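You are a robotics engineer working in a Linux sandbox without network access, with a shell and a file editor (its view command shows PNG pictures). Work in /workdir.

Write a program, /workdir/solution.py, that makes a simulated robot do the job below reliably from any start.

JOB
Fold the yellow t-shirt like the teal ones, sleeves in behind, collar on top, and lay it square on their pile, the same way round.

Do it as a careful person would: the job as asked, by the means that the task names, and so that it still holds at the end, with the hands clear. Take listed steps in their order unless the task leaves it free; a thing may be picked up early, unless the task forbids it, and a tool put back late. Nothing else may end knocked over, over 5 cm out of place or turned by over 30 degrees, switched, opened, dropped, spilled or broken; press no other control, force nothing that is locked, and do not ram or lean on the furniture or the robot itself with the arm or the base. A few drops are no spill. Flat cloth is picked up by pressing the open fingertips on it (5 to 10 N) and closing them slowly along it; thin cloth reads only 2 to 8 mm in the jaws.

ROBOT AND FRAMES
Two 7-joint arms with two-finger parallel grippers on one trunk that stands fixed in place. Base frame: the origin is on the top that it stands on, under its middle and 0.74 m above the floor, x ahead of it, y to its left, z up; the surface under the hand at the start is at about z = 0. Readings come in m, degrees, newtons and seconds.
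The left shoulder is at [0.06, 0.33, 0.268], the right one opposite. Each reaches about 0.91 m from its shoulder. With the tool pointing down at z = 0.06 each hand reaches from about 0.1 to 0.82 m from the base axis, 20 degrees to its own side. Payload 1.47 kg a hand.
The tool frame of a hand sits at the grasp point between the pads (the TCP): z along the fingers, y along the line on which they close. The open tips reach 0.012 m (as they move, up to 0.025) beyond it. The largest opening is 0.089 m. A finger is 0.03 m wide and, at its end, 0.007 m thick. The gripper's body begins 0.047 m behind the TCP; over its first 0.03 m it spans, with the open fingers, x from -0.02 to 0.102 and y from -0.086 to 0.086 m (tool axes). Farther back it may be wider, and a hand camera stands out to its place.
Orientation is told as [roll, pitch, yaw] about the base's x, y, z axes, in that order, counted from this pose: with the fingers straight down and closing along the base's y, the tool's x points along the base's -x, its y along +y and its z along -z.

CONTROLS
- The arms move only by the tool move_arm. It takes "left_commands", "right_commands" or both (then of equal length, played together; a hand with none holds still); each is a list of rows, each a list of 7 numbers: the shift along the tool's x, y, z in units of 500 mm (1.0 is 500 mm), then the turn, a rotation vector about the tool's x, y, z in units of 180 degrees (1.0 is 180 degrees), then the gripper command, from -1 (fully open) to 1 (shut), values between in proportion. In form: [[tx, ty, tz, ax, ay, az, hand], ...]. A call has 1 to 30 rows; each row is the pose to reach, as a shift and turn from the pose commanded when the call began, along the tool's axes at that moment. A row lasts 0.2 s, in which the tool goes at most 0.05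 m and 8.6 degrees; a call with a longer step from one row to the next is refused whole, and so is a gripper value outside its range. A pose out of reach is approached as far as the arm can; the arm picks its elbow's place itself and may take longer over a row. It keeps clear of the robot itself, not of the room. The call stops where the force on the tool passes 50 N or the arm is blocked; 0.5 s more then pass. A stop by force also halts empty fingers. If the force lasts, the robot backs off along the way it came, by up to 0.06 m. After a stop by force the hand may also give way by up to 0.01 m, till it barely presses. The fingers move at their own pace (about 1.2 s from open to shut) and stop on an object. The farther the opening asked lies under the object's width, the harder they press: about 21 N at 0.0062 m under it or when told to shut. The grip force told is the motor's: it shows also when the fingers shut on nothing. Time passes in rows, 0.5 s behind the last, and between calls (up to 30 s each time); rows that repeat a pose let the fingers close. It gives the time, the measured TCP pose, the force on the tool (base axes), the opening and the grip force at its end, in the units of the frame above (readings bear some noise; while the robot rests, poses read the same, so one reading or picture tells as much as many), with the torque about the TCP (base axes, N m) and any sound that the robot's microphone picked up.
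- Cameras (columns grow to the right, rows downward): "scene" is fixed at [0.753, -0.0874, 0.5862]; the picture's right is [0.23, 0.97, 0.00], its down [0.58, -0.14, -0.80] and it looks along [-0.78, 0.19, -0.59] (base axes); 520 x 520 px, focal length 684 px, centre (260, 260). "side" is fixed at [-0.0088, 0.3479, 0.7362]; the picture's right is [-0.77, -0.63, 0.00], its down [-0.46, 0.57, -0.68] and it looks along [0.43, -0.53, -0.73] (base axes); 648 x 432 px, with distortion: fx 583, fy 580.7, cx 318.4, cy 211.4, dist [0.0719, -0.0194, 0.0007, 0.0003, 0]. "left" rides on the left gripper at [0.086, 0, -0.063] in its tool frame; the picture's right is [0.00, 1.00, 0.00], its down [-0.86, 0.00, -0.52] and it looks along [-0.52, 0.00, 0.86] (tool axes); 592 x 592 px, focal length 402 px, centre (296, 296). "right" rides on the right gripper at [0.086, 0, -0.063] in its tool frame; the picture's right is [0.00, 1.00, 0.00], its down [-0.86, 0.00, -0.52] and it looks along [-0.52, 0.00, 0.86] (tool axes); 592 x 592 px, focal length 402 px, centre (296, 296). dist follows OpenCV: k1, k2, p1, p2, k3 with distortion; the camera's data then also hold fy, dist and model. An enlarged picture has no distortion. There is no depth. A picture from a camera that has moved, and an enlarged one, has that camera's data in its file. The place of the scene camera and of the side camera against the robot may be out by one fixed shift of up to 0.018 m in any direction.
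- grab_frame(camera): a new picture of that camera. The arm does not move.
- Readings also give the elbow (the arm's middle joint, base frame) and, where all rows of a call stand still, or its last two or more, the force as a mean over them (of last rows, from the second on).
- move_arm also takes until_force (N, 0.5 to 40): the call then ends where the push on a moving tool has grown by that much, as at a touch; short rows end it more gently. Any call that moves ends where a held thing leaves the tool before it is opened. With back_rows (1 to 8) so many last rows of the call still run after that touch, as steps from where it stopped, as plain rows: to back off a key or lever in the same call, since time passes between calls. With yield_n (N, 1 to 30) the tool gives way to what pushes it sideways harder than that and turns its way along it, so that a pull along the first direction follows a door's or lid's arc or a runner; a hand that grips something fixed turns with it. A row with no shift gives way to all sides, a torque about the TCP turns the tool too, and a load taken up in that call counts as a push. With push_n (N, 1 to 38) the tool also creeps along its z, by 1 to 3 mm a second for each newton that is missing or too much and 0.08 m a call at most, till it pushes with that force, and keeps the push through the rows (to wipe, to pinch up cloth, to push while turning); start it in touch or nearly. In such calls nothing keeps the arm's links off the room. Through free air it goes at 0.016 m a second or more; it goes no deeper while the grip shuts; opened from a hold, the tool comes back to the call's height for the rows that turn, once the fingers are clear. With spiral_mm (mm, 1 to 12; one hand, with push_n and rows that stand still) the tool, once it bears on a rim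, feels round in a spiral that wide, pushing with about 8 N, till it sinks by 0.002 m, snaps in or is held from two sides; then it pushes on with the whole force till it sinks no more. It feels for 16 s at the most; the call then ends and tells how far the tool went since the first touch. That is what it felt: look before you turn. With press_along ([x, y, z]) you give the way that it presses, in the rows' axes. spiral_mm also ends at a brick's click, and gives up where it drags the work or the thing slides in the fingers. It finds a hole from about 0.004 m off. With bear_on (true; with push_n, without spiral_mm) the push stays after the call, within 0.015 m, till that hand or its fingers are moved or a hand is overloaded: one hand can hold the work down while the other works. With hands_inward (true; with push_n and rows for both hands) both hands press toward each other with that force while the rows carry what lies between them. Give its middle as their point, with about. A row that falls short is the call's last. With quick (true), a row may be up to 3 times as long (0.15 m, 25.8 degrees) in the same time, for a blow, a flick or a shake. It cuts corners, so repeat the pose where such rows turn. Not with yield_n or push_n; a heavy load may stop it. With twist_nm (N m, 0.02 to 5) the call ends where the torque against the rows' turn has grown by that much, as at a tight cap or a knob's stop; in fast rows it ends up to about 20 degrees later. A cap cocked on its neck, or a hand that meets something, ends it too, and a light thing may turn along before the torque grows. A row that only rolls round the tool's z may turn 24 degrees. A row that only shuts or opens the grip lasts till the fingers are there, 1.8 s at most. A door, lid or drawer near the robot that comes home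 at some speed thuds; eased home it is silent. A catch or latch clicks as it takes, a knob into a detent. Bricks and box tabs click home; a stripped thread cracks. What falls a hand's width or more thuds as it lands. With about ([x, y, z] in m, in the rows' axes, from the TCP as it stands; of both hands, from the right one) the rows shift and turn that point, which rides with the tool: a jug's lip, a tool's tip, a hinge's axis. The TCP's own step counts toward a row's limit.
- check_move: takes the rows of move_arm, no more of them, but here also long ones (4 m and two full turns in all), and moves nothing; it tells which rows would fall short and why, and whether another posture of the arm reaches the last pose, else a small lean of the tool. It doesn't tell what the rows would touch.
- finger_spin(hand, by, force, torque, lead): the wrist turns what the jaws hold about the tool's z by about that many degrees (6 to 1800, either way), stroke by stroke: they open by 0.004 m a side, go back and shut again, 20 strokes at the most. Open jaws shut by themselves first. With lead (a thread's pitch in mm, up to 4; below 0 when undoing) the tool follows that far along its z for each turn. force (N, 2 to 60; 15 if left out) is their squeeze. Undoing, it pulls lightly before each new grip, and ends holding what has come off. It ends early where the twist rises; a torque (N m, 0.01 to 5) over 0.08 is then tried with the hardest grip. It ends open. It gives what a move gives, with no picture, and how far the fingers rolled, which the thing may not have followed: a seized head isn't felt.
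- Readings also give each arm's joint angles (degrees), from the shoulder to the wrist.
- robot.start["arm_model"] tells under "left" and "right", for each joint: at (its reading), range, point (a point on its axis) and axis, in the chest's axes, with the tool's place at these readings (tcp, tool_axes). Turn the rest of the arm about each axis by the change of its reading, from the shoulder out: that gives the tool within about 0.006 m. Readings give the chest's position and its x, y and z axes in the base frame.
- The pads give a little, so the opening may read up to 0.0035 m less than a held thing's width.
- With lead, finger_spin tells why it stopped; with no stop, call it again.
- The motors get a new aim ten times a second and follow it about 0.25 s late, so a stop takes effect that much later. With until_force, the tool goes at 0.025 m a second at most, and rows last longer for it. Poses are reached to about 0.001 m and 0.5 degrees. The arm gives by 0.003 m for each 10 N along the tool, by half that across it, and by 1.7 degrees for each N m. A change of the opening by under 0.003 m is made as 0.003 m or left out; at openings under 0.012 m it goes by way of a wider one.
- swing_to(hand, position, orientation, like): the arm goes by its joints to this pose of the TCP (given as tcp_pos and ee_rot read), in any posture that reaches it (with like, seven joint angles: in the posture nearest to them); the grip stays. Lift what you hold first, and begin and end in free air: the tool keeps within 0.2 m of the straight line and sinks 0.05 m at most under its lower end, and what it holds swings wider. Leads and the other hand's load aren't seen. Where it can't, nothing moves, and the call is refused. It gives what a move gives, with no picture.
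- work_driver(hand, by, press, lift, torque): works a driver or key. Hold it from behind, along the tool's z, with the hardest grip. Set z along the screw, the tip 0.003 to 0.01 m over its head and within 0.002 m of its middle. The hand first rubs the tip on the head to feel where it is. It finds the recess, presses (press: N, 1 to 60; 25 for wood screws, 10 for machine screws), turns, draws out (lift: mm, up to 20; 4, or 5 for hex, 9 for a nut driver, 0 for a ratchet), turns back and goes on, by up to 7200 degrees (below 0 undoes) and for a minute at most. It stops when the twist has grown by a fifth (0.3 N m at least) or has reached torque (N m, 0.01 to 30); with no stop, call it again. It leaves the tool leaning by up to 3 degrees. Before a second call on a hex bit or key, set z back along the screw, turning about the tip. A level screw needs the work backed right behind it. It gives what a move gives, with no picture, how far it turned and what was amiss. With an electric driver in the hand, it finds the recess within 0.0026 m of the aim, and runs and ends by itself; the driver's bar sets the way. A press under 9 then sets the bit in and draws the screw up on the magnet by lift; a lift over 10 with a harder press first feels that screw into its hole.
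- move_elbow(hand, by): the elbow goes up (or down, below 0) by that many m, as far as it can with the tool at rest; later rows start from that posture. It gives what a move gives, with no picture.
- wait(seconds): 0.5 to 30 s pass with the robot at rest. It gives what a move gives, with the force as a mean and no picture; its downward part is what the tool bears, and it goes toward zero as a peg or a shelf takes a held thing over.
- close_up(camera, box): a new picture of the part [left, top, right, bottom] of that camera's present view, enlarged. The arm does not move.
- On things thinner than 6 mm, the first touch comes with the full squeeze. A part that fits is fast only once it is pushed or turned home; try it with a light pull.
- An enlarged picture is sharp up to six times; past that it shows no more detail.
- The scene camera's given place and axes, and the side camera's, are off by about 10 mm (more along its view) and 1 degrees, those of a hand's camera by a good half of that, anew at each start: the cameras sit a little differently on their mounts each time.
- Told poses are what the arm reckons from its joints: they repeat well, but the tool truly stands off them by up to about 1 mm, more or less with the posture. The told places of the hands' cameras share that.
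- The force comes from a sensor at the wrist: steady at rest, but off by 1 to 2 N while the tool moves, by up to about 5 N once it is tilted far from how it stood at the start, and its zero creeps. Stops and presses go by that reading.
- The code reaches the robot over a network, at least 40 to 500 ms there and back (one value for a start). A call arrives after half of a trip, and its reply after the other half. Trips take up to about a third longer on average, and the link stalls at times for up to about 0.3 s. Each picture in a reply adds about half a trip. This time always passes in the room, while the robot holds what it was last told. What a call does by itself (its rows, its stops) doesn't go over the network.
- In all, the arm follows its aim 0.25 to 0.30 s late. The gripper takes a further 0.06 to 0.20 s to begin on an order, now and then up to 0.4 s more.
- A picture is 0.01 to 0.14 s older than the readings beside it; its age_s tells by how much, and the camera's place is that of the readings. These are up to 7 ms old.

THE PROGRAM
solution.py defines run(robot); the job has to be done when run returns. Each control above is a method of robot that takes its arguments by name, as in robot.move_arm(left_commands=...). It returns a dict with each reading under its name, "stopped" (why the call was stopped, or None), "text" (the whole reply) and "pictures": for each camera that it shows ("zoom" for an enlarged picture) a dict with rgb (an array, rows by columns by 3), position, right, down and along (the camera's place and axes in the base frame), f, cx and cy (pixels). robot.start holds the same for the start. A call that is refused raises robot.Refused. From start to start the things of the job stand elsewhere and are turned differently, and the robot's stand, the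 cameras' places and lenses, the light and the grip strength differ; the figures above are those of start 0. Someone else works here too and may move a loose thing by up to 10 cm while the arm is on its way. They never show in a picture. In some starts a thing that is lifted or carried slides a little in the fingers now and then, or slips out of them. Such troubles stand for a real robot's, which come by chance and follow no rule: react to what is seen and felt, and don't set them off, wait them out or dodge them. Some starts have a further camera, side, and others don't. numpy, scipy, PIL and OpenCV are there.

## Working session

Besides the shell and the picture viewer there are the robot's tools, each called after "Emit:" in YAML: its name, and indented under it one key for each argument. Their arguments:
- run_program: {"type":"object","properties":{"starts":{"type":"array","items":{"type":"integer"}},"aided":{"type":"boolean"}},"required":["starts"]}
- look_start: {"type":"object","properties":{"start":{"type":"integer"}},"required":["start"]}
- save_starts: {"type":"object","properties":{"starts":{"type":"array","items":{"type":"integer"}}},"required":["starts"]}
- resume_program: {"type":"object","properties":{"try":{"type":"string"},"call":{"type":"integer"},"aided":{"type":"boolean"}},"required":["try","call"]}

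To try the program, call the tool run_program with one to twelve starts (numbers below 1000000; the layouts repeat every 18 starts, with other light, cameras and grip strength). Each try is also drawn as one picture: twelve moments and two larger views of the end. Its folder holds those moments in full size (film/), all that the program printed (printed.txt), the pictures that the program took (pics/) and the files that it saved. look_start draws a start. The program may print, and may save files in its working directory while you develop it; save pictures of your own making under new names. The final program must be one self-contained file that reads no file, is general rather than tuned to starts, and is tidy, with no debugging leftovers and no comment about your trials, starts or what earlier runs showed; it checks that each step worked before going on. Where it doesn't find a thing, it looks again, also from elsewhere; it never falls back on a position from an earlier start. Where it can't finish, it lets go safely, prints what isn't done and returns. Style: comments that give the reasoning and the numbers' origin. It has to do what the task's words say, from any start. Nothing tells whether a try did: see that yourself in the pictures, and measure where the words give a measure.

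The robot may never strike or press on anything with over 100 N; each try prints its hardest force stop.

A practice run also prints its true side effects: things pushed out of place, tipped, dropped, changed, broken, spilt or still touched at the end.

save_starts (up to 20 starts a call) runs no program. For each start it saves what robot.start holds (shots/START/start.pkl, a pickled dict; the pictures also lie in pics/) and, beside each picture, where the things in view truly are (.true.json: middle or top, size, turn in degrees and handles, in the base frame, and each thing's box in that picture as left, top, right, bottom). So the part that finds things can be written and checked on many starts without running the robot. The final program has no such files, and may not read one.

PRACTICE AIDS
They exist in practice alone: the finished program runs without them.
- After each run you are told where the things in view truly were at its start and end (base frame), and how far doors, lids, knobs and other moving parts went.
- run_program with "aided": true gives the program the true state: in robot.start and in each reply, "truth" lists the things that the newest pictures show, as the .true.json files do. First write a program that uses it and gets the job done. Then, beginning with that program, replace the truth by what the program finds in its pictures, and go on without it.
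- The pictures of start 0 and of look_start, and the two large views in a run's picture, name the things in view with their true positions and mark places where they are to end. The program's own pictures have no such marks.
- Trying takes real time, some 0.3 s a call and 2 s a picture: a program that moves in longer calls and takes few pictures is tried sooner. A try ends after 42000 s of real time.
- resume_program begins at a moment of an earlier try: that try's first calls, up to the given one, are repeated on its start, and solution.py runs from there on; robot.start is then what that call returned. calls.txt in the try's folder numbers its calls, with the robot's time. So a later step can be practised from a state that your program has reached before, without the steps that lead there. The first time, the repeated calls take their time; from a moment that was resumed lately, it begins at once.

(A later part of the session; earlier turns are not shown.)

View /workdir/view/a.png

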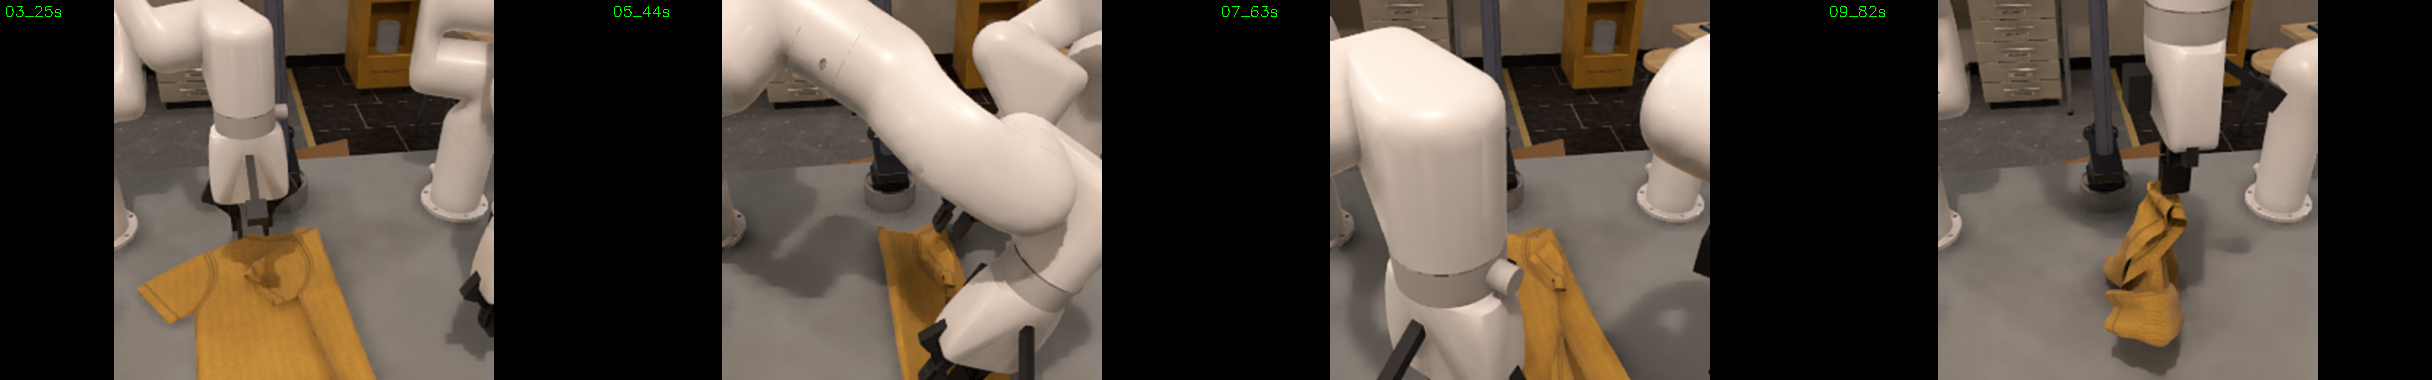

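```bash
cd /workdir; ls; wc -l sol.py dev/*; cat sol.py
```

```text
dev
mo.py
montage.py
pics
runs
shots
side.py
sol.py
solution.py
stages.py
start0
summ.sh
view
  525 sol.py
   29 dev/e1.py
   25 dev/e2.py
  112 dev/e3.py
   93 dev/fake.py
  100 dev/lib.py
   68 dev/lib2.py
   60 dev/tail.py
   23 dev/vis.py
   35 dev/x5.py
   50 dev/x6.py
 1120 total
import cv2
import numpy as np
from scipy.optimize import least_squares
from scipy.spatial import cKDTree
from scipy.spatial.transform import Rotation

HANDS = {"left": 1, "right": -1}
UP = np.array([0.0, 0.0, 1.0])
FINGERS_DOWN = np.diag([-1.0, 1.0, -1.0])
WIDE = 0.089
CAMERA = np.array([0.086, 0.0, -0.063])
CAMERA_TILT = 31.0

K = dict(side_e=0.030, side_d=0.043, side_k=0.8, side_z=0.014, sweep=0.03, sweep_up=0.003, side_loss=0.003, width=0.003, sleeve_add=0.008,
         hem_e=0.025, hem_d=0.04, hem_lean=8, hem_lean2=14, hem_pitch=-15, hem_end=0.099, hem_k=0.8, hem_z=0.028, hem_sweep=0.0,
         pick_e=0.035, pick_d=0.052, pick_tilt=25, pick_f=9, scoop=0, lay_t0=45, lay_t1=55, lay_over=0.03, lay_sag=0.02, lay_z=0.012, lay_add=0.004,
         lay_step=0.025)


class Trouble(Exception):
    """A step did not work."""


# ---------------------------------------------------------------- geometry

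def attitude(yaw, pitch=0.0, roll=0.0):
    return Rotation.from_euler("xyz", [roll, pitch, yaw], degrees=True).as_matrix() @ FINGERS_DOWN


def turn(axis, degrees):
    return Rotation.from_rotvec(np.radians(degrees) * np.asarray(axis)).as_matrix()


def tip_reach(opening):
    return np.interp(opening, [0.02, 0.035, 0.05, 0.07, WIDE], [0.025, 0.0243, 0.0228, 0.0185, 0.012])


class Frame:
    """Axes of a shirt on the table: u from the collar toward the hem, v to the left of u."""

    def __init__(self, origin, yaw):
        self.origin, self.yaw = np.asarray(origin, float)[:2], yaw
        c, s = np.cos(np.radians(yaw)), np.sin(np.radians(yaw))
        self.u, self.v = np.array([c, s, 0.0]), np.array([-s, c, 0.0])
        self.axes = np.array([[c, s], [-s, c]])

    def at(self, u, v, z=0.0):
        return np.array([*(self.origin + np.array([u, v]) @ self.axes), z])

    def local(self, points):
        return (np.asarray(points)[..., :2] - self.origin) @ self.axes.T

    def world(self, points):
        return points @ self.axes + self.origin

    def moved(self, u, v, yaw=0.0):
        return Frame(self.at(u, v), self.yaw + yaw)


def crossings(outline, axis, value):
    """The lowest and highest place at which the closed outline crosses the line axis = value."""
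    a, b = outline, np.roll(outline, -1, axis=0)
    hit = (a[:, axis] <= value) != (b[:, axis] <= value)
    if not hit.any():
        raise Trouble("the cloth is not where it was expected")
    a, b = a[hit], b[hit]
    across = a[:, 1 - axis] + (value - a[:, axis]) / (b[:, axis] - a[:, axis]) * (b - a)[:, 1 - axis]
    return np.array([across.min(), across.max()])


def edges(outline, axis, low, high):
    """Places along the axis, and the outline's two edges at each."""
    places = np.linspace(low, high, 15)
    return places, np.array([crossings(outline, axis, p) for p in places])


def centred(frame, points, low, high):
    """The frame, shifted and turned onto the outline's middle line between u = low and high."""
    for _ in range(2):
        places, sides = edges(frame.local(points), 0, low, high)
        slope, offset = np.polyfit(places, sides.mean(axis=1), 1)
        frame = frame.moved(0.0, offset, np.degrees(np.arctan(slope)))
    return frame


def notches(points):
    """The outline's hollows, deepest first: (depth, deepest point, both rims)."""
    grid = np.round(points * 1e4).astype(np.int32)
    hull = np.sort(cv2.convexHull(grid, returnPoints=False)[:, 0])
    found = []
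    for i, j in zip(hull, [*hull[1:], hull[0] + len(points)]):
        arc = points[np.arange(i, j + 1) % len(points)]
        chord = arc[-1] - arc[0]
        depth = np.abs((arc - arc[0]) @ [chord[1], -chord[0]]) / max(np.linalg.norm(chord), 1e-9)
        found.append((depth.max(), arc[depth.argmax()], arc[0], arc[-1]))
    return sorted(found, key=lambda notch: -notch[0])


def gaps(points, outline):
    """Signed distances of points from a closed outline."""
    along = np.roll(outline, -3, axis=0) - np.roll(outline, 3, axis=0)
    normal = along[:, ::-1] * [1, -1] / np.maximum(np.linalg.norm(along, axis=1, keepdims=True), 1e-9)
    distance, i = cKDTree(outline).query(points)
    signed = np.sum((points - outline[i]) * normal[i], axis=1)
    return np.where(distance < 0.003, signed, np.sign(signed) * distance)


def match(shape, points, frame):
    """The frame, near the given one, in which the shape's points lie on the outline; and their gaps."""
    def misfit(x):
        return gaps(frame.moved(x[0], x[1], x[2] * 300).world(shape), points)
    x = np.zeros(3)
    for scale in (0.02, 0.003):
        x = least_squares(misfit, x, loss="cauchy", f_scale=scale, x_scale=0.01, max_nfev=25).x
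    return frame.moved(x[0], x[1], x[2] * 300), np.abs(misfit(x))


# ---------------------------------------------------------------- moving

class Arms:
    """Moves the hands through poses (fingertip point, attitude, opening)."""

    def __init__(self, robot):
        self.robot, self.state = robot, robot.start
        self.asked = {hand: WIDE for hand in HANDS}

    def opening(self, hand):
        return self.state[hand + "_opening"]

    def tool(self, hand):
        roll, pitch, yaw = self.state[hand + "_ee_rot"]
        return np.array(self.state[hand + "_tcp_pos"]), attitude(yaw, pitch, roll)

    def pose(self, hand):
        tcp, axes = self.tool(hand)
        return tcp + axes[:, 2] * tip_reach(self.asked[hand]), axes, self.asked[hand]

    def play(self, poses, **options):
        """One row for each pose."""
        count = len(next(iter(poses.values())))
        for first in range(0, count, 30):
            commands = {}
            for hand, sequence in poses.items():
                tcp, axes = self.tool(hand)
                push = axes[:, 2] @ self.state[hand + "_ft_force"]
                if push < -3:
                    tcp = tcp - axes[:, 2] * push * 0.0003
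                rows = []
                for tip, goal, opening in sequence[first:first + 30]:
                    shift = axes.T @ (tip - goal[:, 2] * tip_reach(opening) - tcp)
                    spin = Rotation.from_matrix(axes.T @ goal).as_rotvec()
                    rows.append([*(shift / 0.5).tolist(), *(spin / np.pi).tolist(), float(1 - 2 * opening / WIDE)])
                    self.asked[hand] = opening
                commands[hand + "_commands"] = rows
            self.state = self.robot.move_arm(**commands, **options)
            if "until_force" in options:
                return
            if self.state["stopped"]:
                raise Trouble("an arm was stopped: " + self.state["stopped"])
            for hand, sequence in poses.items():
                if np.linalg.norm(self.pose(hand)[0] - sequence[first:first + 30][-1][0]) > 0.02:
                    raise Trouble(f"the {hand} hand could not reach its place")

    def lines(self, ways, step=0.047, start=None):
        """Rows along straight lines through the waypoints, the hands in step."""
        now = start or {hand: self.pose(hand) for hand in ways}
        poses = {hand: [] for hand in ways}
        for leg in zip(*ways.values()):
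            goals = dict(zip(ways, leg))
            spins = {h: Rotation.from_matrix(now[h][1].T @ goals[h][1]).as_rotvec() for h in ways}
            count = 1
            for hand in ways:
                angle = np.linalg.norm(spins[hand])
                travel = np.linalg.norm(goals[hand][0] - now[hand][0]) + 0.025 * angle
                travel += abs(tip_reach(goals[hand][2]) - tip_reach(now[hand][2]))
                count = max(count, int(np.ceil(travel / step)), int(np.ceil(np.degrees(angle) / 8.3)))
            for hand in ways:
                (a, axes, a_open), (b, _, b_open) = now[hand], goals[hand]
                for f in np.arange(1, count + 1) / count:
                    poses[hand].append((a + f * (b - a), axes @ Rotation.from_rotvec(f * spins[hand]).as_matrix(),
                                        a_open + f * (b_open - a_open)))
            now = goals
        return poses

    def move(self, step=0.047, **ways):
        self.play(self.lines(ways, step))

    def swing(self, hand, pose):
        """Go by the joints, into the posture with the elbow straight above the line from shoulder to wrist."""
        tip, axes, _ = pose
        tcp = tip - axes[:, 2] * tip_reach(self.asked[hand])
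        roll, pitch, yaw = Rotation.from_matrix(axes @ FINGERS_DOWN).as_euler("xyz", degrees=True)
        side = HANDS[hand]
        wrist = tcp - axes[:, 2] * 0.2
        inward = np.degrees(np.arctan2(0.33 - side * wrist[1], wrist[0] - 0.06))
        twist = (side * yaw + 40) % 360 - 220
        self.state = self.robot.swing_to(hand=hand, position=tcp.tolist(), orientation=[roll, pitch, yaw],
                                         like=[inward, -15, 0, 120, 0, 75, inward + twist])

    def pinch(self, bites, force=7):
        """bites: hand -> (inner fingertip's place, outward direction, attitude, opening)."""
        above = {hand: (inner + out * opening / 2, axes, opening) for hand, (inner, out, axes, opening) in bites.items()}
        self.move(0.015, **{hand: [(tip + UP * 0.002, axes, opening)] for hand, (tip, axes, opening) in above.items()})
        poses = {}
        for hand, (_, out, _, opening) in bites.items():
            tip, axes, _ = self.pose(hand)
            tcp = tip - axes[:, 2] * tip_reach(opening)
            steps = [opening] * 3 + list(np.linspace(opening, 0, 7)[1:]) + [0.0] * 2
            poses[hand] = [(tcp - out * (opening - max(o, 0.004)) / 2 + axes[:, 2] * tip_reach(o), axes, o) for o in steps]
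        self.play(poses, push_n=force)

    def arch(self, ends, height, count):
        """Carry on half ellipses to the ends (hand -> (place, attitude))."""
        poses = {}
        for hand, (end, goal) in ends.items():
            tip, axes, _ = self.pose(hand)
            spin = Rotation.from_matrix(axes.T @ goal).as_rotvec()
            rise = height * np.linalg.norm((end - tip)[:2]) / 2
            poses[hand] = [(tip + (end - tip) * (1 - np.cos(np.pi * f)) / 2 + UP * rise * np.sin(np.pi * f),
                            axes @ Rotation.from_rotvec(f * spin).as_matrix(), 0.0)
                           for f in np.arange(1, count + 1) / count]
        self.play(poses)

    def let_go(self, strokes, opening=0.03, rise=0.08):
        """Open, stroke along the given vector, and rise."""
        ways = {}
        for hand, stroke in strokes.items():
            tip, axes, _ = self.pose(hand)
            places = [tip] * 3 + [tip + stroke * f for f in (1 / 3, 2 / 3, 1)] + [tip + stroke + UP * rise]
            ways[hand] = [(place, axes, opening) for place in places]
        self.move(0.035, **ways)


# ---------------------------------------------------------------- seeing

class Eye:
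    """The right hand's camera."""

    def __init__(self, arms):
        self.arms = arms
        self.error = np.zeros(6)

    def picture(self):
        picture = self.arms.robot.grab_frame(camera="right")["pictures"]["right"]
        return dict(picture, opening=self.arms.opening("right"))

    @staticmethod
    def pose_over(place, height, yaw, pitch=CAMERA_TILT):
        axes = attitude(yaw, pitch)
        tcp = np.array([place[0], place[1], height]) - axes @ CAMERA
        return tcp + axes[:, 2] * tip_reach(WIDE), axes, WIDE

    def to_table(self, picture, pixels, z, error=None):
        error = self.error if error is None else error
        axes = np.array([picture["right"], picture["down"], picture["along"]]).T
        place = picture["position"] + axes @ error[:3]
        rays = np.column_stack([(pixels + 0.5 - [picture["cx"], picture["cy"]]) / picture["f"], np.ones(len(pixels))])
        rays = rays @ (axes @ Rotation.from_rotvec(error[3:]).as_matrix()).T
        return (place + rays * (z - place[2]) / np.minimum(rays[:, 2:], -0.05))[:, :2]

    @staticmethod
    def hidden(picture):
        """The pixels at the picture's rim and round the fingers."""
        mask = np.ones(picture["rgb"].shape[:2], np.uint8)
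        mask[3:-3, 3:-3] = 0
        s, c = np.sin(np.radians(CAMERA_TILT)), np.cos(np.radians(CAMERA_TILT))
        axes = np.array([[0, 1, 0], [-c, 0, -s], [-s, 0, c]])
        half, reach = picture["opening"] / 2, tip_reach(picture["opening"])
        for side in (1, -1):
            box = np.array([[x, side * (half + y), z] for x in (-0.022, 0.022)
                            for y, z in ((-0.007, reach + 0.005), (0.014, reach + 0.005), (-0.007, -0.05), (0.04, -0.05))])
            seen = (box - CAMERA) @ axes.T
            pixels = seen[:, :2] / seen[:, 2:] * picture["f"] + [picture["cx"], picture["cy"]]
            cv2.fillConvexPoly(mask, cv2.convexHull(pixels.astype(np.int32)), 1)
        return mask.astype(bool)

    @staticmethod
    def coloured(picture, colour):
        r, g, b = cv2.GaussianBlur(picture["rgb"].astype(np.float32), (0, 0), 0.8).transpose(2, 0, 1)
        total = r + g + b + 20
        if colour == "yellow":
            mask = ((r - b) / total > 0.24) & (g > 0.5 * r)
        else:
            mask = ((g - r) / total > 0.12) & (g > 0.9 * b)
        return cv2.morphologyEx(mask.astype(np.uint8), cv2.MORPH_OPEN, np.ones((3, 3), np.uint8))

    def contour(self, picture, colour):
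        """The rim of the largest patch of that colour on the table, and which of its pixels are true edge."""
        best, largest = None, 0.002
        for rim in cv2.findContours(self.coloured(picture, colour), cv2.RETR_EXTERNAL, cv2.CHAIN_APPROX_NONE)[0]:
            points = self.to_table(picture, rim[:, 0], 0.0)
            area, (x, y) = cv2.contourArea(points.astype(np.float32)), points.mean(axis=0)
            if area > largest and 0.05 < x < 0.75 and -0.75 < y < 0.45:
                best, largest = rim[:, 0], area
        if best is None:
            raise Trouble(f"no {colour} shirt is in view")
        clear = ~self.hidden(picture)[best[:, 1], best[:, 0]]
        smooth = sum(np.roll(best, k, axis=0) for k in range(-2, 3)) / 5
        return smooth, clear

    def outline(self, picture, colour, z):
        pixels, clear = self.contour(picture, colour)
        return self.to_table(picture, pixels, z), clear

    def calibrate(self, pictures):
        """Find how the camera sits, from views of the flat shirt; the last one shows it whole."""
        whole = self.contour(pictures[-1], "yellow")[0]
        parts = []
        for picture in pictures[:-1]:
            pixels, clear = self.contour(picture, "yellow")
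            parts.append((picture, pixels[clear][::5]))
        spread = np.array([0.006] * 3 + [0.01] * 3)

        def misfit(x):
            outline = self.to_table(pictures[-1], whole, 0.003, x * spread)
            points = np.vstack([self.to_table(picture, pixels, 0.003, x * spread) for picture, pixels in parts])
            return np.concatenate([gaps(points, outline) / 0.002, x])
        x = np.zeros(6)
        for scale in (5.0, 1.0):
            x = least_squares(misfit, x, loss="soft_l1", f_scale=scale, max_nfev=15).x
        self.error = x * spread
        return np.percentile(np.abs(misfit(x)[:-6]), 80) * 0.002


class FlatShirt:
    """The pose and measures of the spread shirt; the frame's origin is the middle of the neckline."""

    def __init__(self, points):
        (_, pit_a, *_), (_, pit_b, *_) = notches(points)[:2]
        frame = Frame((pit_a + pit_b) / 2, np.degrees(np.arctan2(*(pit_a - pit_b) * [-1, 1])))
        top, hem = crossings(frame.local(points), 1, 0.0)
        if -top > hem:
            frame, hem = frame.moved(0, 0, 180), -top
        frame = centred(Frame(frame.origin, (frame.yaw + 180) % 360 - 180), points, 0.04, hem - 0.03)
        top, hem = crossings(frame.local(points), 1, 0.0)
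        self.frame = frame.moved(top, 0.0)
        self.shape = self.frame.local(points)
        self.length = hem - top
        self.collar = -self.shape[:, 0].min()
        self.cuff = np.mean([self.shape[np.argmax(s * self.shape[:, 1]), 0] for s in (1, -1)])
        self.lopsided = np.percentile(np.abs(gaps(self.shape * [1, -1], self.shape)), 95)


class Pile:
    """The pose and size of the pile; the frame's origin is its middle."""

    def __init__(self, points):
        middle, _, yaw = cv2.minAreaRect(points.astype(np.float32))
        frames = [Frame(middle, (yaw + 90 * k + 180) % 360 - 180) for k in range(4)]

        def neckline(frame):
            ends = edges(frame.local(points), 1, -0.06, 0.06)[1][:, 0]
            return ends[6:9].mean() - (ends[:4].min() + ends[-4:].min()) / 2
        self.notch = sorted(map(neckline, frames))
        frame = centred(max(frames, key=neckline), points, -0.055, 0.06)
        local = frame.local(points)
        self.frame = frame.moved((local[:, 0].min() + local[:, 0].max()) / 2, 0.0)
        self.shape = self.frame.local(points)
        self.length = np.ptp(local[:, 0])
        self.width = np.diff(edges(self.shape, 0, -0.055, 0.06)[1]).mean()


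# ---------------------------------------------------------------- the job

class Job:
    def __init__(self, robot):
        self.arms = Arms(robot)
        self.eye = Eye(self.arms)
        self.aside = (np.array([0.38, 0.28, 0.15]), attitude(180), 0.03)

    def look(self, place, height, yaw, via=None, pitch=20):
        """A picture from above the place, with the left hand out of the way."""
        ways = {"left": [self.aside], "right": [self.eye.pose_over(place, height, yaw, pitch)]}
        if via:
            ways = {hand: [via[hand]] + way for hand, way in ways.items()}
        self.arms.move(**ways)
        return self.eye.picture()

    def survey(self):
        arms, eye = self.arms, self.eye
        arms.swing("left", (self.aside[0] + UP * 0.1, *self.aside[1:]))
        arms.swing("right", eye.pose_over((0.33, -0.03), 0.38, -30, 25))
        pictures = [eye.picture(), self.look((0.35, -0.14), 0.52, -90, pitch=31)]
        middle = eye.outline(pictures[1], "yellow", 0.003)[0].mean(axis=0)
        self.frame = Frame(middle, 0)
        place = eye.outline(pictures[1], "teal", 0.03)[0].mean(axis=0)
        pile = self.look(place, 0.34, -60, pitch=25)
        place = Pile(eye.outline(pile, "teal", 0.03)[0]).frame.origin
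        place = place + [0.03, 0.0]
        arms.move(right=[(np.array([*place, 0.12]), attitude(-70), 0.03), (np.array([*place, 0.065]), attitude(-70), 0.03)])
        arms.play(arms.lines({"right": [(np.array([*place, 0.0]), attitude(-70), 0.03)]}, 0.005), until_force=2)
        self.pile_top = arms.pose("right")[0][2]
        via = {"left": self.aside, "right": (np.array([max(place[0], 0.35), place[1] + 0.1, 0.2]), attitude(-100), WIDE)}
        pictures.append(self.look(middle + [0.05, 0.0], 0.52, -180, via))
        self.residual = eye.calibrate(pictures)
        self.pile = Pile(eye.outline(pile, "teal", self.pile_top - 0.01)[0])
        self.points = eye.outline(pictures[-1], "yellow", 0.003)[0]
        self.shirt = FlatShirt(self.points)
        self.frame = self.shirt.frame

    def fold_side(self, side):
        arms, shirt, frame = self.arms, self.shirt, self.frame
        outline = frame.local(self.points)
        axes = attitude(frame.yaw + 180)
        out = side * frame.v
        crease = (self.pile.width + K['width']) / 2 + K['side_loss']
        bites, ends = {}, {}
        for hand, own in HANDS.items():
            u, inset = (shirt.length - 0.02, K['side_e']) if own == side else (shirt.cuff + 0.017, K['side_e'] + 0.003)
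            v = (side * crossings(outline, 0, u)).max() - inset
            bites[hand] = (frame.at(u, side * v, 0.003), out, axes, K['side_d'])
            z = K['side_z'] + (0.004 if side < 0 and own != side else 0.0)
            ends[hand] = (frame.at(u, side * (2 * (crease + (0 if own == side else K['sleeve_add'])) - v), z), axes)
        ways = {}
        for hand, own in HANDS.items():
            inner, _, _, opening = bites[hand]
            near = inner + UP * 0.11 if own == side else frame.at(0.13, own * 0.08, 0.13)
            ways[hand] = [(near, axes, opening), (inner + out * opening / 2 + UP * 0.03, axes, opening)]
        arms.move(**ways)
        arms.pinch(bites)
        arms.arch(ends, K['side_k'], 12)
        arms.let_go({hand: -out * K['sweep'] + UP * K['sweep_up'] for hand in HANDS})
        via = {hand: (frame.at(0.35 if own == side else 0.13, own * 0.14, 0.12), axes, 0.03) for hand, own in HANDS.items()}
        self.points = self.eye.outline(self.look(frame.at(0.23, 0), 0.47, frame.yaw - 180, via), "yellow", 0.005)[0]
        if side > 0:
            self.frame, _ = match(shirt.shape[shirt.shape[:, 1] < 0.04][::4], self.points, frame)
        else:
            frame = centred(frame, self.points, 0.04, shirt.length - 0.03)
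            self.frame = frame.moved(crossings(frame.local(self.points), 1, 0.0)[0], 0.0)

    def fold_hem(self):
        arms, frame = self.arms, self.frame
        outline = frame.local(self.points)
        bites, ends, ways = {}, {}, {}
        for hand, side in HANDS.items():
            u = crossings(outline, 1, side * 0.06)[1] - 0.02
            v = (side * crossings(outline, 0, u)).max() - K['hem_e']
            axes = turn(frame.u, -side * K['hem_lean']) @ attitude(frame.yaw + 180)
            bites[hand] = (frame.at(u, side * v, 0.006), side * frame.v, axes, K['hem_d'])
            axes2 = turn(frame.v, -K['hem_pitch']) @ turn(frame.u, -side * K['hem_lean2']) @ attitude(frame.yaw + 180)
            ends[hand] = (frame.at(K['hem_end'], side * (v + 0.002), K['hem_z']), axes2)
            ways[hand] = [(frame.at(u, side * 0.12, 0.1), axes, K['hem_d']), (frame.at(u, side * (v + K['hem_d'] / 2), 0.036), axes, K['hem_d'])]
        arms.move(**ways)
        arms.pinch(bites)
        arms.arch(ends, K['hem_k'], 14)
        arms.let_go({hand: side * frame.v * K['hem_sweep'] + UP * 0.006 for hand, side in HANDS.items()})
        via = {hand: (frame.at(0.16, side * 0.13, 0.15), attitude(frame.yaw + 180), 0.03) for hand, side in HANDS.items()}
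        self.points = self.eye.outline(self.look(frame.at(0.12, 0), 0.34, frame.yaw - 90, via), "yellow", 0.012)[0]

    def pick(self):
        arms, frame = self.arms, self.frame
        outline = frame.local(self.points)
        places, ends = edges(outline, 1, -0.055, 0.055)
        slope, fold = np.polyfit(places, ends[:, 1], 1)
        middle = edges(outline, 0, fold - 0.06, fold - 0.02)[1].mean()
        self.fold = fold
        frame = frame.moved(fold + slope * middle, middle, -np.degrees(np.arctan(slope)) / 2)
        axes = turn(frame.v, K['pick_tilt']) @ attitude(frame.yaw - 90)
        e, d = K['pick_e'], K['pick_d']
        if K['scoop']:
            lower = axes[:, 1] * -np.sign(axes[2, 1])
            def at(u, opening, z=0.0):
                return frame.at(u, 0, z - 0.007 * lower[2]) - lower * opening / 2, axes, opening
            arms.move(right=[at(0.012, d, 0.05), at(0.012, d, 0.012)])
            arms.play(arms.lines({"right": [at(0.012, d, -0.008)]}, 0.005), until_force=2)
            z = arms.pose("right")[0][2] - at(0, d)[0][2]
            arms.move(0.012, right=[at(-e, d, z)])
            arms.play({"right": [(at(-e, max(o, 0.01), z + 0.001)[0], axes, o) for o in [*np.linspace(d, 0, 7)[1:], 0, 0]]})
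        else:
            arms.move(right=[(frame.at(d / 2 - e, 0, 0.06), axes, d)])
            arms.pinch({"right": (frame.at(-e, 0, 0.012 + 0.0002 * K['pick_tilt']), frame.u, axes, d)}, K['pick_f'])
        self.hang = fold + self.shirt.collar - e
        upright = attitude(frame.yaw - 90)
        arms.move(0.03, right=[(frame.at(-e - 0.015, 0, 0.08), upright, 0.0), (frame.at(-0.1, 0, 0.16), upright, 0.0), (frame.at(-0.1, 0, self.hang + 0.09), upright, 0.0)])

    def carry(self):
        arms, pile = self.arms, self.pile
        frame, top, hang = pile.frame, self.pile_top, self.hang
        z = top + hang + 0.05
        yaw = (self.frame.yaw - 90 + frame.yaw - 270) / 2
        axes = turn(frame.v, K['lay_t0']) @ attitude(frame.yaw - 270)
        arms.move(0.03, right=[(np.array([0.36, -0.2, z]), attitude(yaw), 0.0), (frame.at(0.02, 0, z), axes, 0.0),
                               (frame.at(-pile.length / 2 - 0.015, 0, z), axes, 0.0)])

    def lay(self):
        arms, pile = self.arms, self.pile
        frame, top, hang = pile.frame, self.pile_top, self.hang
        near = -pile.length / 2
        reach = pile.length / 2 + (hang + K['pick_e']) / 2 - K['pick_e'] + K['lay_add']
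        distance = np.linalg.norm(frame.at(near + reach, 0)[:2] - [0.06, -0.33])
        self.tilt = min(K['lay_t1'], np.interp(distance, [0.38, 0.47], [60, 42]))
        way = []
        for f in np.linspace(0, 1, 15):
            angle = f * np.pi / 2
            radius = (hang - K['lay_over']) * (1 - f) + reach * f - K['lay_sag'] * np.sin(2 * angle)
            axes = turn(frame.v, K['lay_t0'] + f * (self.tilt - K['lay_t0'])) @ attitude(frame.yaw - 270)
            way.append((frame.at(near - 0.015 * (1 - f) + radius * np.sin(angle), 0, top + K['lay_z'] * f + radius * np.cos(angle)), axes, 0.0))
        arms.move(K['lay_step'], right=way)

    def release(self):
        frame = self.pile.frame
        tip, axes, _ = self.arms.pose("right")
        clear = tip + frame.u * 0.04 + UP * 0.02
        way = [(tip, axes, 0.03)] * 3 + [(clear, turn(frame.v, -8) @ axes, 0.03), (clear + UP * 0.07, turn(frame.v, -30) @ axes, 0.03)]
        self.arms.move(0.02, right=way)

    def inspect(self):
        frame = self.pile.frame
        self.arms.move(right=[self.eye.pose_over(frame.at(0.01, 0), 0.34, frame.yaw - 270, 25)])
        self.eye.picture()

    def do(self):
        self.survey()
        self.fold_side(1)
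        self.fold_side(-1)
        self.fold_hem()
        self.pick()
        self.carry()
        self.lay()
        self.release()
        self.inspect()


def run(robot):
    Job(robot).do()
```

```bash
cd /workdir; cat dev/tail.py; echo ------; cat dev/x6.py; echo ------; cat dev/fake.py
```

```text
# ================================================================ development wrapper
import pickle, time, traceback
KEY = {0: (0.101, -0.01), 1: (0.175, 0.005), 2: (0.116, -0.1), 3: (0.091, 0.026), 4: (0.105, -0.083), 5: (0.094, 0.041), 6: (0.137, -0.004), 7: (0.193, 0.022), 8: (0.16, 0.065), 9: (0.105, 0.008), 10: (0.115, -0.068), 11: (0.106, 0.029), 12: (0.081, 0.098), 13: (0.081, -0.023), 14: (0.096, 0.044), 15: (0.117, 0.01), 16: (0.143, 0.024), 17: (0.125, 0.13)}
np.set_printoptions(precision=4, suppress=True, linewidth=200)
_log = []
def log(*a):
    _log.append(' '.join(str(x) for x in a))
    with open('log.txt', 'w') as f: f.write('\n'.join(_log) + '\n')

class Spy:
    def __init__(s, robot):
        s.r = robot; s.start = robot.start; s.Refused = robot.Refused; s.n = 0; s.truth = {}; s.stage = 'v'; s.k = 0; s.note(robot.start)
    def note(s, r):
        t = r.get('truth')
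        for x in ((t['things'] if isinstance(t, dict) else t) or []):
            k = x['name']
            if 'teal' in k: k = 'teal_top' if x['centre'][2] > 0.02 else 'teal_low'
            s.truth[k] = x
    def __getattr__(s, name):
        def call(**kw):
            r = getattr(s.r, name)(**kw); s.n += 1; s.note(r)
            if name == 'grab_frame':
                nm = '%s%d' % (s.stage, s.k); s.k += 1
                p = r['pictures'][kw['camera']]
                pickle.dump(dict(p, opening=r.get('right_opening')), open(nm + '.pkl', 'wb')); cv2.imwrite(nm + '.png', p['rgb'][:, :, ::-1])
                y = s.truth.get('yellow t-shirt')
                log(s.n, 'PIC', nm, {k: y[k] for k in y if k not in ('name', 'box', 'corners')} if y else '')
            elif 'left_tcp_pos' in r:
                log(s.n, name, 't=%.1f' % r['t'], {k: v for k, v in kw.items() if 'commands' not in k}, r.get('stopped') or '')
                for h in ('left', 'right'):
                    if h + '_commands' in kw or kw.get('hand') == h:
                        log('     ', h[0], r[h + '_tcp_pos'], r[h + '_ee_rot'], 'F', r[h + '_ft_force'], 'op', r[h + '_opening'], 'j', r[h + '_joint angles'], 'e', r[h + '_elbow'])
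            return r
        return call

def staged(cls, name, label):
    f = getattr(cls, name)
    def g(self, *a, **k):
        spy = self.arms.robot
        spy.stage = label + ''.join('+' if x == 1 else '-' for x in a if isinstance(x, int)); spy.k = 0
        while __import__('os').path.exists(spy.stage + '0.pkl'): spy.stage += 'r'
        log('==', name, a, 'after call', spy.n)
        out = f(self, *a, **k)
        if 'AFTER' in globals(): AFTER(self, name)
        return out
    setattr(cls, name, g)

def run(robot):
    spy = Spy(robot); t0 = time.time()
    y = spy.truth.get('yellow t-shirt')
    if y:
        key = min(KEY, key=lambda k: np.linalg.norm(np.array(y['neck'][:2]) - KEY[k]))
        K.update(VAR.get(key, {})); log('layout', key, VAR.get(key, {})); log(spy.truth.get('teal_top')); log(y)
    try:
        MAIN(spy)
    except Exception:
        log(traceback.format_exc()); print(traceback.format_exc()[-300:])
    log('wall', time.time() - t0)
------
SC = dict(scoop=1, pick_tilt=42, pick_d=0.05)
VAR = {0: dict(pat=1), 2: dict(pat=2), 17: dict(pat=3),
       1: dict(SC, pat=1), 4: dict(SC, pat=2, pick_e=0.045), 9: dict(SC, pat=3, pick_e=0.045),
       3: dict(pick_tilt=33, pick_e=0.04, pick_d=0.06, pat=1, lay_over=0.045, lay_sag=0.035), 10: dict(pick_tilt=33, pick_e=0.04, pick_d=0.06, pat=2),
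       7: dict(SC, pick_tilt=48, pick_e=0.055, pat=1, lay_t0=55, lay_t1=58), 8: dict(SC, pick_e=0.03, pat=3, lay_t0=10, lay_over=0.045, lay_sag=0.035),
       12: dict(pat=2, width=-0.008, lay_over=0.045, lay_sag=0.035), 15: dict(pat=1, lay_t0=10, lay_over=0.01, lay_sag=0.005, hem_sweep=0.02)}
def pat(self):
    arms, frame, top = self.arms, self.pile.frame, self.pile_top
    if K['pat'] == 1:
        axes = turn(frame.v, 12) @ attitude(frame.yaw - 180)
        for u in (0.07, 0.025, -0.02):
            arms.move(right=[(frame.at(u, 0, top + 0.055), axes, WIDE)])
            arms.play(arms.lines({'right': [(frame.at(u, 0, top), axes, WIDE)]}, 0.006), until_force=5)
            arms.move(right=[(frame.at(u, 0, top + 0.055), axes, WIDE)])
    elif K['pat'] == 2:
        axes = turn(frame.v, 12) @ attitude(frame.yaw - 180)
        for u in (0.03, -0.02):
            arms.move(right=[(frame.at(u, 0, top + 0.055), axes, 0.015)])
            arms.move(0.015, right=[(frame.at(u, 0, top + 0.018), axes, 0.015)] + [(frame.at(u, 0, top + 0.018), axes, o) for o in (0.03, 0.045, 0.06, 0.075, WIDE, WIDE)] + [(frame.at(u, 0, top + 0.055), axes, WIDE)])
    else:
        axes = turn(frame.v, self.tilt) @ attitude(frame.yaw - 270)
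        for side in (1, -1):
            arms.move(right=[(frame.at(0.05, 0, top + 0.065), axes, 0.0)])
            arms.move(0.015, right=[(frame.at(0.05, 0, top + 0.022), axes, 0.0), (frame.at(0.05, side * 0.075, top + 0.022), axes, 0.0), (frame.at(0.05, side * 0.085, top + 0.065), axes, 0.0)])
    arms.move(right=[(frame.at(0.1, 0, 0.2), attitude(frame.yaw - 240), 0.03)])
Job.pat = pat
for n_, l_ in (('survey', 'a'), ('fold_side', 'b'), ('fold_hem', 'c'), ('pick', 'd'), ('carry', 'e'), ('lay', 'f'), ('release', 'g'), ('inspect', 'h'), ('pat', 'p')):
    staged(Job, n_, l_)
def left_view(job, target, place):
    d = target - place; d /= np.linalg.norm(d)
    yaw = np.degrees(np.arctan2(d[1], d[0])) % 360
    axes = attitude(yaw, CAMERA_TILT - np.degrees(np.arccos(-d[2])))
    pose = (place - axes @ CAMERA + axes[:, 2] * tip_reach(WIDE), axes, WIDE)
    job.arms.move(left=[pose])
def AFTER(job, name):
    r = job.arms.robot
    if name == 'survey':
        s, p = job.shirt, job.pile
        log('shirt', s.frame.origin, s.frame.yaw, 'L', s.length, 'collar', s.collar, 'cuff', s.cuff, 'lop', s.lopsided, 'res', job.residual, job.eye.error)
        log('pile', p.frame.origin, p.frame.yaw, p.length, p.width, np.array(p.notch), 'top', job.pile_top)
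    if name == 'fold_side': log('frame', job.frame.origin, job.frame.yaw)
    if name == 'pick':
        log('fold', job.fold, 'hang', job.hang); r.grab_frame(camera='scene')
    if name in ('carry', 'lay', 'release', 'pat'):
        if name == 'carry':
            try: left_view(job, job.pile.frame.at(0, 0, 0.1), np.array([job.pile.frame.origin[0] + 0.05, 0.03, 0.24]))
            except Trouble as e: log('left view', e)
        r.grab_frame(camera='left')
def MAIN(spy):
    job = Job(spy); job.do(); job.pat(); job.inspect()
------
"""A kinematic stand-in for the robot: checks row limits and catches slips in the code."""
import pickle, json, glob, sys, os, numpy as np, importlib.util, tempfile, cv2
from scipy.spatial.transform import Rotation as Rot
R0 = np.diag([-1., 1., -1.])
HALF = [(0, 0), (-0.004, 0.025), (-0.015, 0.05), (0.012, 0.15), (0.088, 0.238), (0.168, 0.188), (0.15, 0.15), (0.385, 0.15)]
STRIP = [(0, 0), (-0.004, 0.025), (-0.015, 0.05), (-0.005, 0.085), (0.385, 0.085)]
PACK = [(0, 0), (-0.004, 0.025), (-0.015, 0.05), (-0.005, 0.085), (0.178, 0.085)]
TEAL = [(-0.086, 0), (-0.088, 0.025), (-0.095, 0.05), (-0.088, 0.083), (0.095, 0.083)]
def both(a, b): return np.array(list(a) + [(u, -v) for u, v in b[::-1]])
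def fk(m, q):
    R, p = np.eye(3), np.zeros(3); J = []
    for a, pt, at, x in zip(m['axis'], m['point'], m['at'], q):
        ax = R @ a; o = R @ pt + p; J.append((ax, o))
        D = Rot.from_rotvec(ax * np.radians(x - at)).as_matrix(); R = D @ R; p = D @ (p - o) + o
    t = R @ m['tcp'] + p
    return t + [0, 0, 0.2678], R @ np.array(m['tool_axes']).T, np.array([[*np.cross(ax, t - o), *(0.3 * ax)] for ax, o in J]).T
def ik(m, q, p, R, like=None):
    q = np.array(q, float); lo, hi = np.array(m['range']).T
    for i in range(60 if like is not None else 12):
        t, A, J = fk(m, q); e = np.concatenate([p - t, 0.3 * Rot.from_matrix(R @ A.T).as_rotvec()])
        Ji = J.T @ np.linalg.inv(J @ J.T + 1e-5 * np.eye(6)); d = Ji @ e
        if like is not None and i < 45: d += 0.3 * (np.eye(7) - Ji @ J) @ np.radians(np.array(like) - q)
        q = np.clip(q + np.degrees(d) / max(1, np.abs(d).max() / 0.3), lo, hi)
        if like is None and np.linalg.norm(e) < 2e-4: break
    return q, np.linalg.norm(e)
class Fake:
    class Refused(Exception): pass
    def __init__(s, n):
        s.start = pickle.load(open(f'/workdir/shots/{n}/start.pkl', 'rb')); th = {}
        for f in glob.glob(f'/workdir/shots/{n}/pics/*.true.json'):
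            for t in json.load(open(f))['things']: th[t['name'] + str(t['centre'])] = t
        s.start['truth'] = s.truth = list(th.values()); s.st = {k: v for k, v in s.start.items() if k != 'pictures'}
        s.told = set(); s.pinches = 0; s.held = False; s.laid = False
        s.start['pictures']['right'] = s.grab_frame('right')['pictures']['right']
    def move_arm(s, left_commands=None, right_commands=None, **kw):
        s.st = dict(s.st)
        if left_commands and right_commands: assert len(left_commands) == len(right_commands)
        if 'push_n' in kw and not s.laid or s.pinches == 3 and not left_commands and right_commands and right_commands[-1][6] == 1: s.pinches += 1; s.held = s.pinches >= 4
        for h, rows in (('left', left_commands), ('right', right_commands)):
            if not rows: continue
            assert 1 <= len(rows) <= 30
            prev = np.zeros(7)
            for r in np.array(rows):
                assert np.linalg.norm(r[:3] - prev[:3]) * .5 <= 0.05 * (3 if kw.get('quick') else 1) + 1e-9, ('step', h, r, prev)
                d = (Rot.from_rotvec(prev[3:6] * np.pi).inv() * Rot.from_rotvec(r[3:6] * np.pi)).as_rotvec(degrees=True)
                assert np.linalg.norm(d) <= (25.8 if kw.get('quick') else 24 if np.allclose(r[:3], prev[:3]) and np.allclose(d[:2], 0) else 8.6), ('turn', h, d)
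                assert abs(r[6]) <= 1; prev = r
                R = Rot.from_euler('xyz', s.st[h + '_ee_rot'], degrees=True).as_matrix() @ R0
                s.track(h, np.array(s.st[h + '_tcp_pos']) + R @ r[:3] * .5, R @ Rot.from_rotvec(r[3:6] * np.pi).as_matrix())
            R = Rot.from_euler('xyz', s.st[h + '_ee_rot'], degrees=True).as_matrix() @ R0
            p = np.array(s.st[h + '_tcp_pos']) + R @ r[:3] * .5
            if 'until_force' in kw and p[1] < -0.28: p[2] = max(p[2], 0.063)
            s.st[h + '_tcp_pos'] = p.round(4).tolist()
            s.st[h + '_ee_rot'] = Rot.from_matrix(R @ Rot.from_rotvec(r[3:6] * np.pi).as_matrix() @ R0).as_euler('xyz', degrees=True).round(1).tolist()
            s.st[h + '_opening'] = max(0.009 if s.held else 0.004, (1 - r[6]) * 0.0445)
            if h == 'right' and s.held and s.st[h + '_opening'] > 0.02: s.held = False; s.laid = True
        s.st['t'] += len(left_commands or right_commands) * .2 + .7
        s.st['stopped'] = 'touch' if 'until_force' in kw else None
        return s.st
    def track(s, h, p, R, like=None):
        q0 = list(s.st[h + '_joint angles'] if like is None else like)
        if like is None: q0[0] += q0[2] * 0.5; q0[2] *= 0.5
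        q, e = ik(s.start['arm_model'][h], q0, p, R, like)
        s.st[h + '_joint angles'] = q.round(1).tolist(); key = (h, round(s.st['t']))
        if (e > 0.003 or q[3] > 174 or q[3] < 45 or abs(q[6]) > 168 or q[1] < -65) and key not in s.told:
            s.told.add(key); print('   ', key, 'pinches', s.pinches, 'err %.3f' % e, p.round(3), q.round(0))
    def swing_to(s, hand, position, orientation, like=None):
        s.st = dict(s.st); s.track(hand, np.array(position), Rot.from_euler('xyz', orientation, degrees=True).as_matrix() @ R0, like)
        s.st[hand + '_tcp_pos'] = list(position); s.st[hand + '_ee_rot'] = list(orientation); s.st['t'] += 3; s.st['stopped'] = None
        return s.st
    def wait(s, seconds): s.st['t'] += seconds; return s.st
    def grab_frame(s, camera):
        s.st['t'] += .3
        if camera not in ('left', 'right'): return {**s.st, 'pictures': {camera: s.start['pictures'][camera]}}
        R = Rot.from_euler('xyz', s.st[camera + '_ee_rot'], degrees=True).as_matrix() @ R0
        p = dict(position=np.array(s.st[camera + '_tcp_pos']) + R @ [0.086, 0, -0.063], right=R @ [0, 1, 0], down=R @ [-.856, 0, -.517], along=R @ [-.517, 0, .856], f=402., cx=296., cy=296.)
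        im = np.full((592, 592, 3), 120, np.uint8)
        def draw(shape, o, a, z, col):
            u = np.array([np.cos(a), np.sin(a)]); v = np.array([-u[1], u[0]])
            P = np.column_stack([np.array(o[:2]) + shape[:, :1] * u + shape[:, 1:] * v, np.full(len(shape), z)]) - p['position']
            zz = np.maximum(P @ p['along'], 0.01)
            cv2.fillPoly(im, [(16 * np.stack([295.5 + 402 * P @ p['right'] / zz, 295.5 + 402 * P @ p['down'] / zz], 1)).astype(np.int32)], col, shift=4)
        t = [x for x in s.truth if 'teal' in x['name'] and x['centre'][2] > 0.02][0]
        draw(both(TEAL, TEAL), t['centre'], np.radians(t['yaw'] - 90), 0.03, (40, 110, 110))
        y = [x for x in s.truth if 'yellow' in x['name']][0]; d = np.mean(y['own_corners'][:2], 0) - y['neck']
        if s.laid: draw(both(TEAL, TEAL), t['centre'], np.radians(t['yaw'] - 90), 0.05, (180, 120, 40))
        elif not s.held: draw([both(HALF, HALF), both(STRIP, HALF), both(STRIP, STRIP), both(PACK, PACK)][min(s.pinches, 3)], y['neck'], np.arctan2(d[1], d[0]), 0.003 + 0.003 * s.pinches, (180, 120, 40))
        return {**s.st, 'pictures': {camera: {**p, 'rgb': im}}}
if __name__ == '__main__':
    for n in map(int, sys.argv[1:]):
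        os.chdir(tempfile.mkdtemp())
        sp = importlib.util.spec_from_file_location('sol', '/workdir/solution.py'); m = importlib.util.module_from_spec(sp); sp.loader.exec_module(m)
        f = Fake(n); m.run(f); print(n, 'ok, t =', round(f.st['t'], 1), os.getcwd())
```

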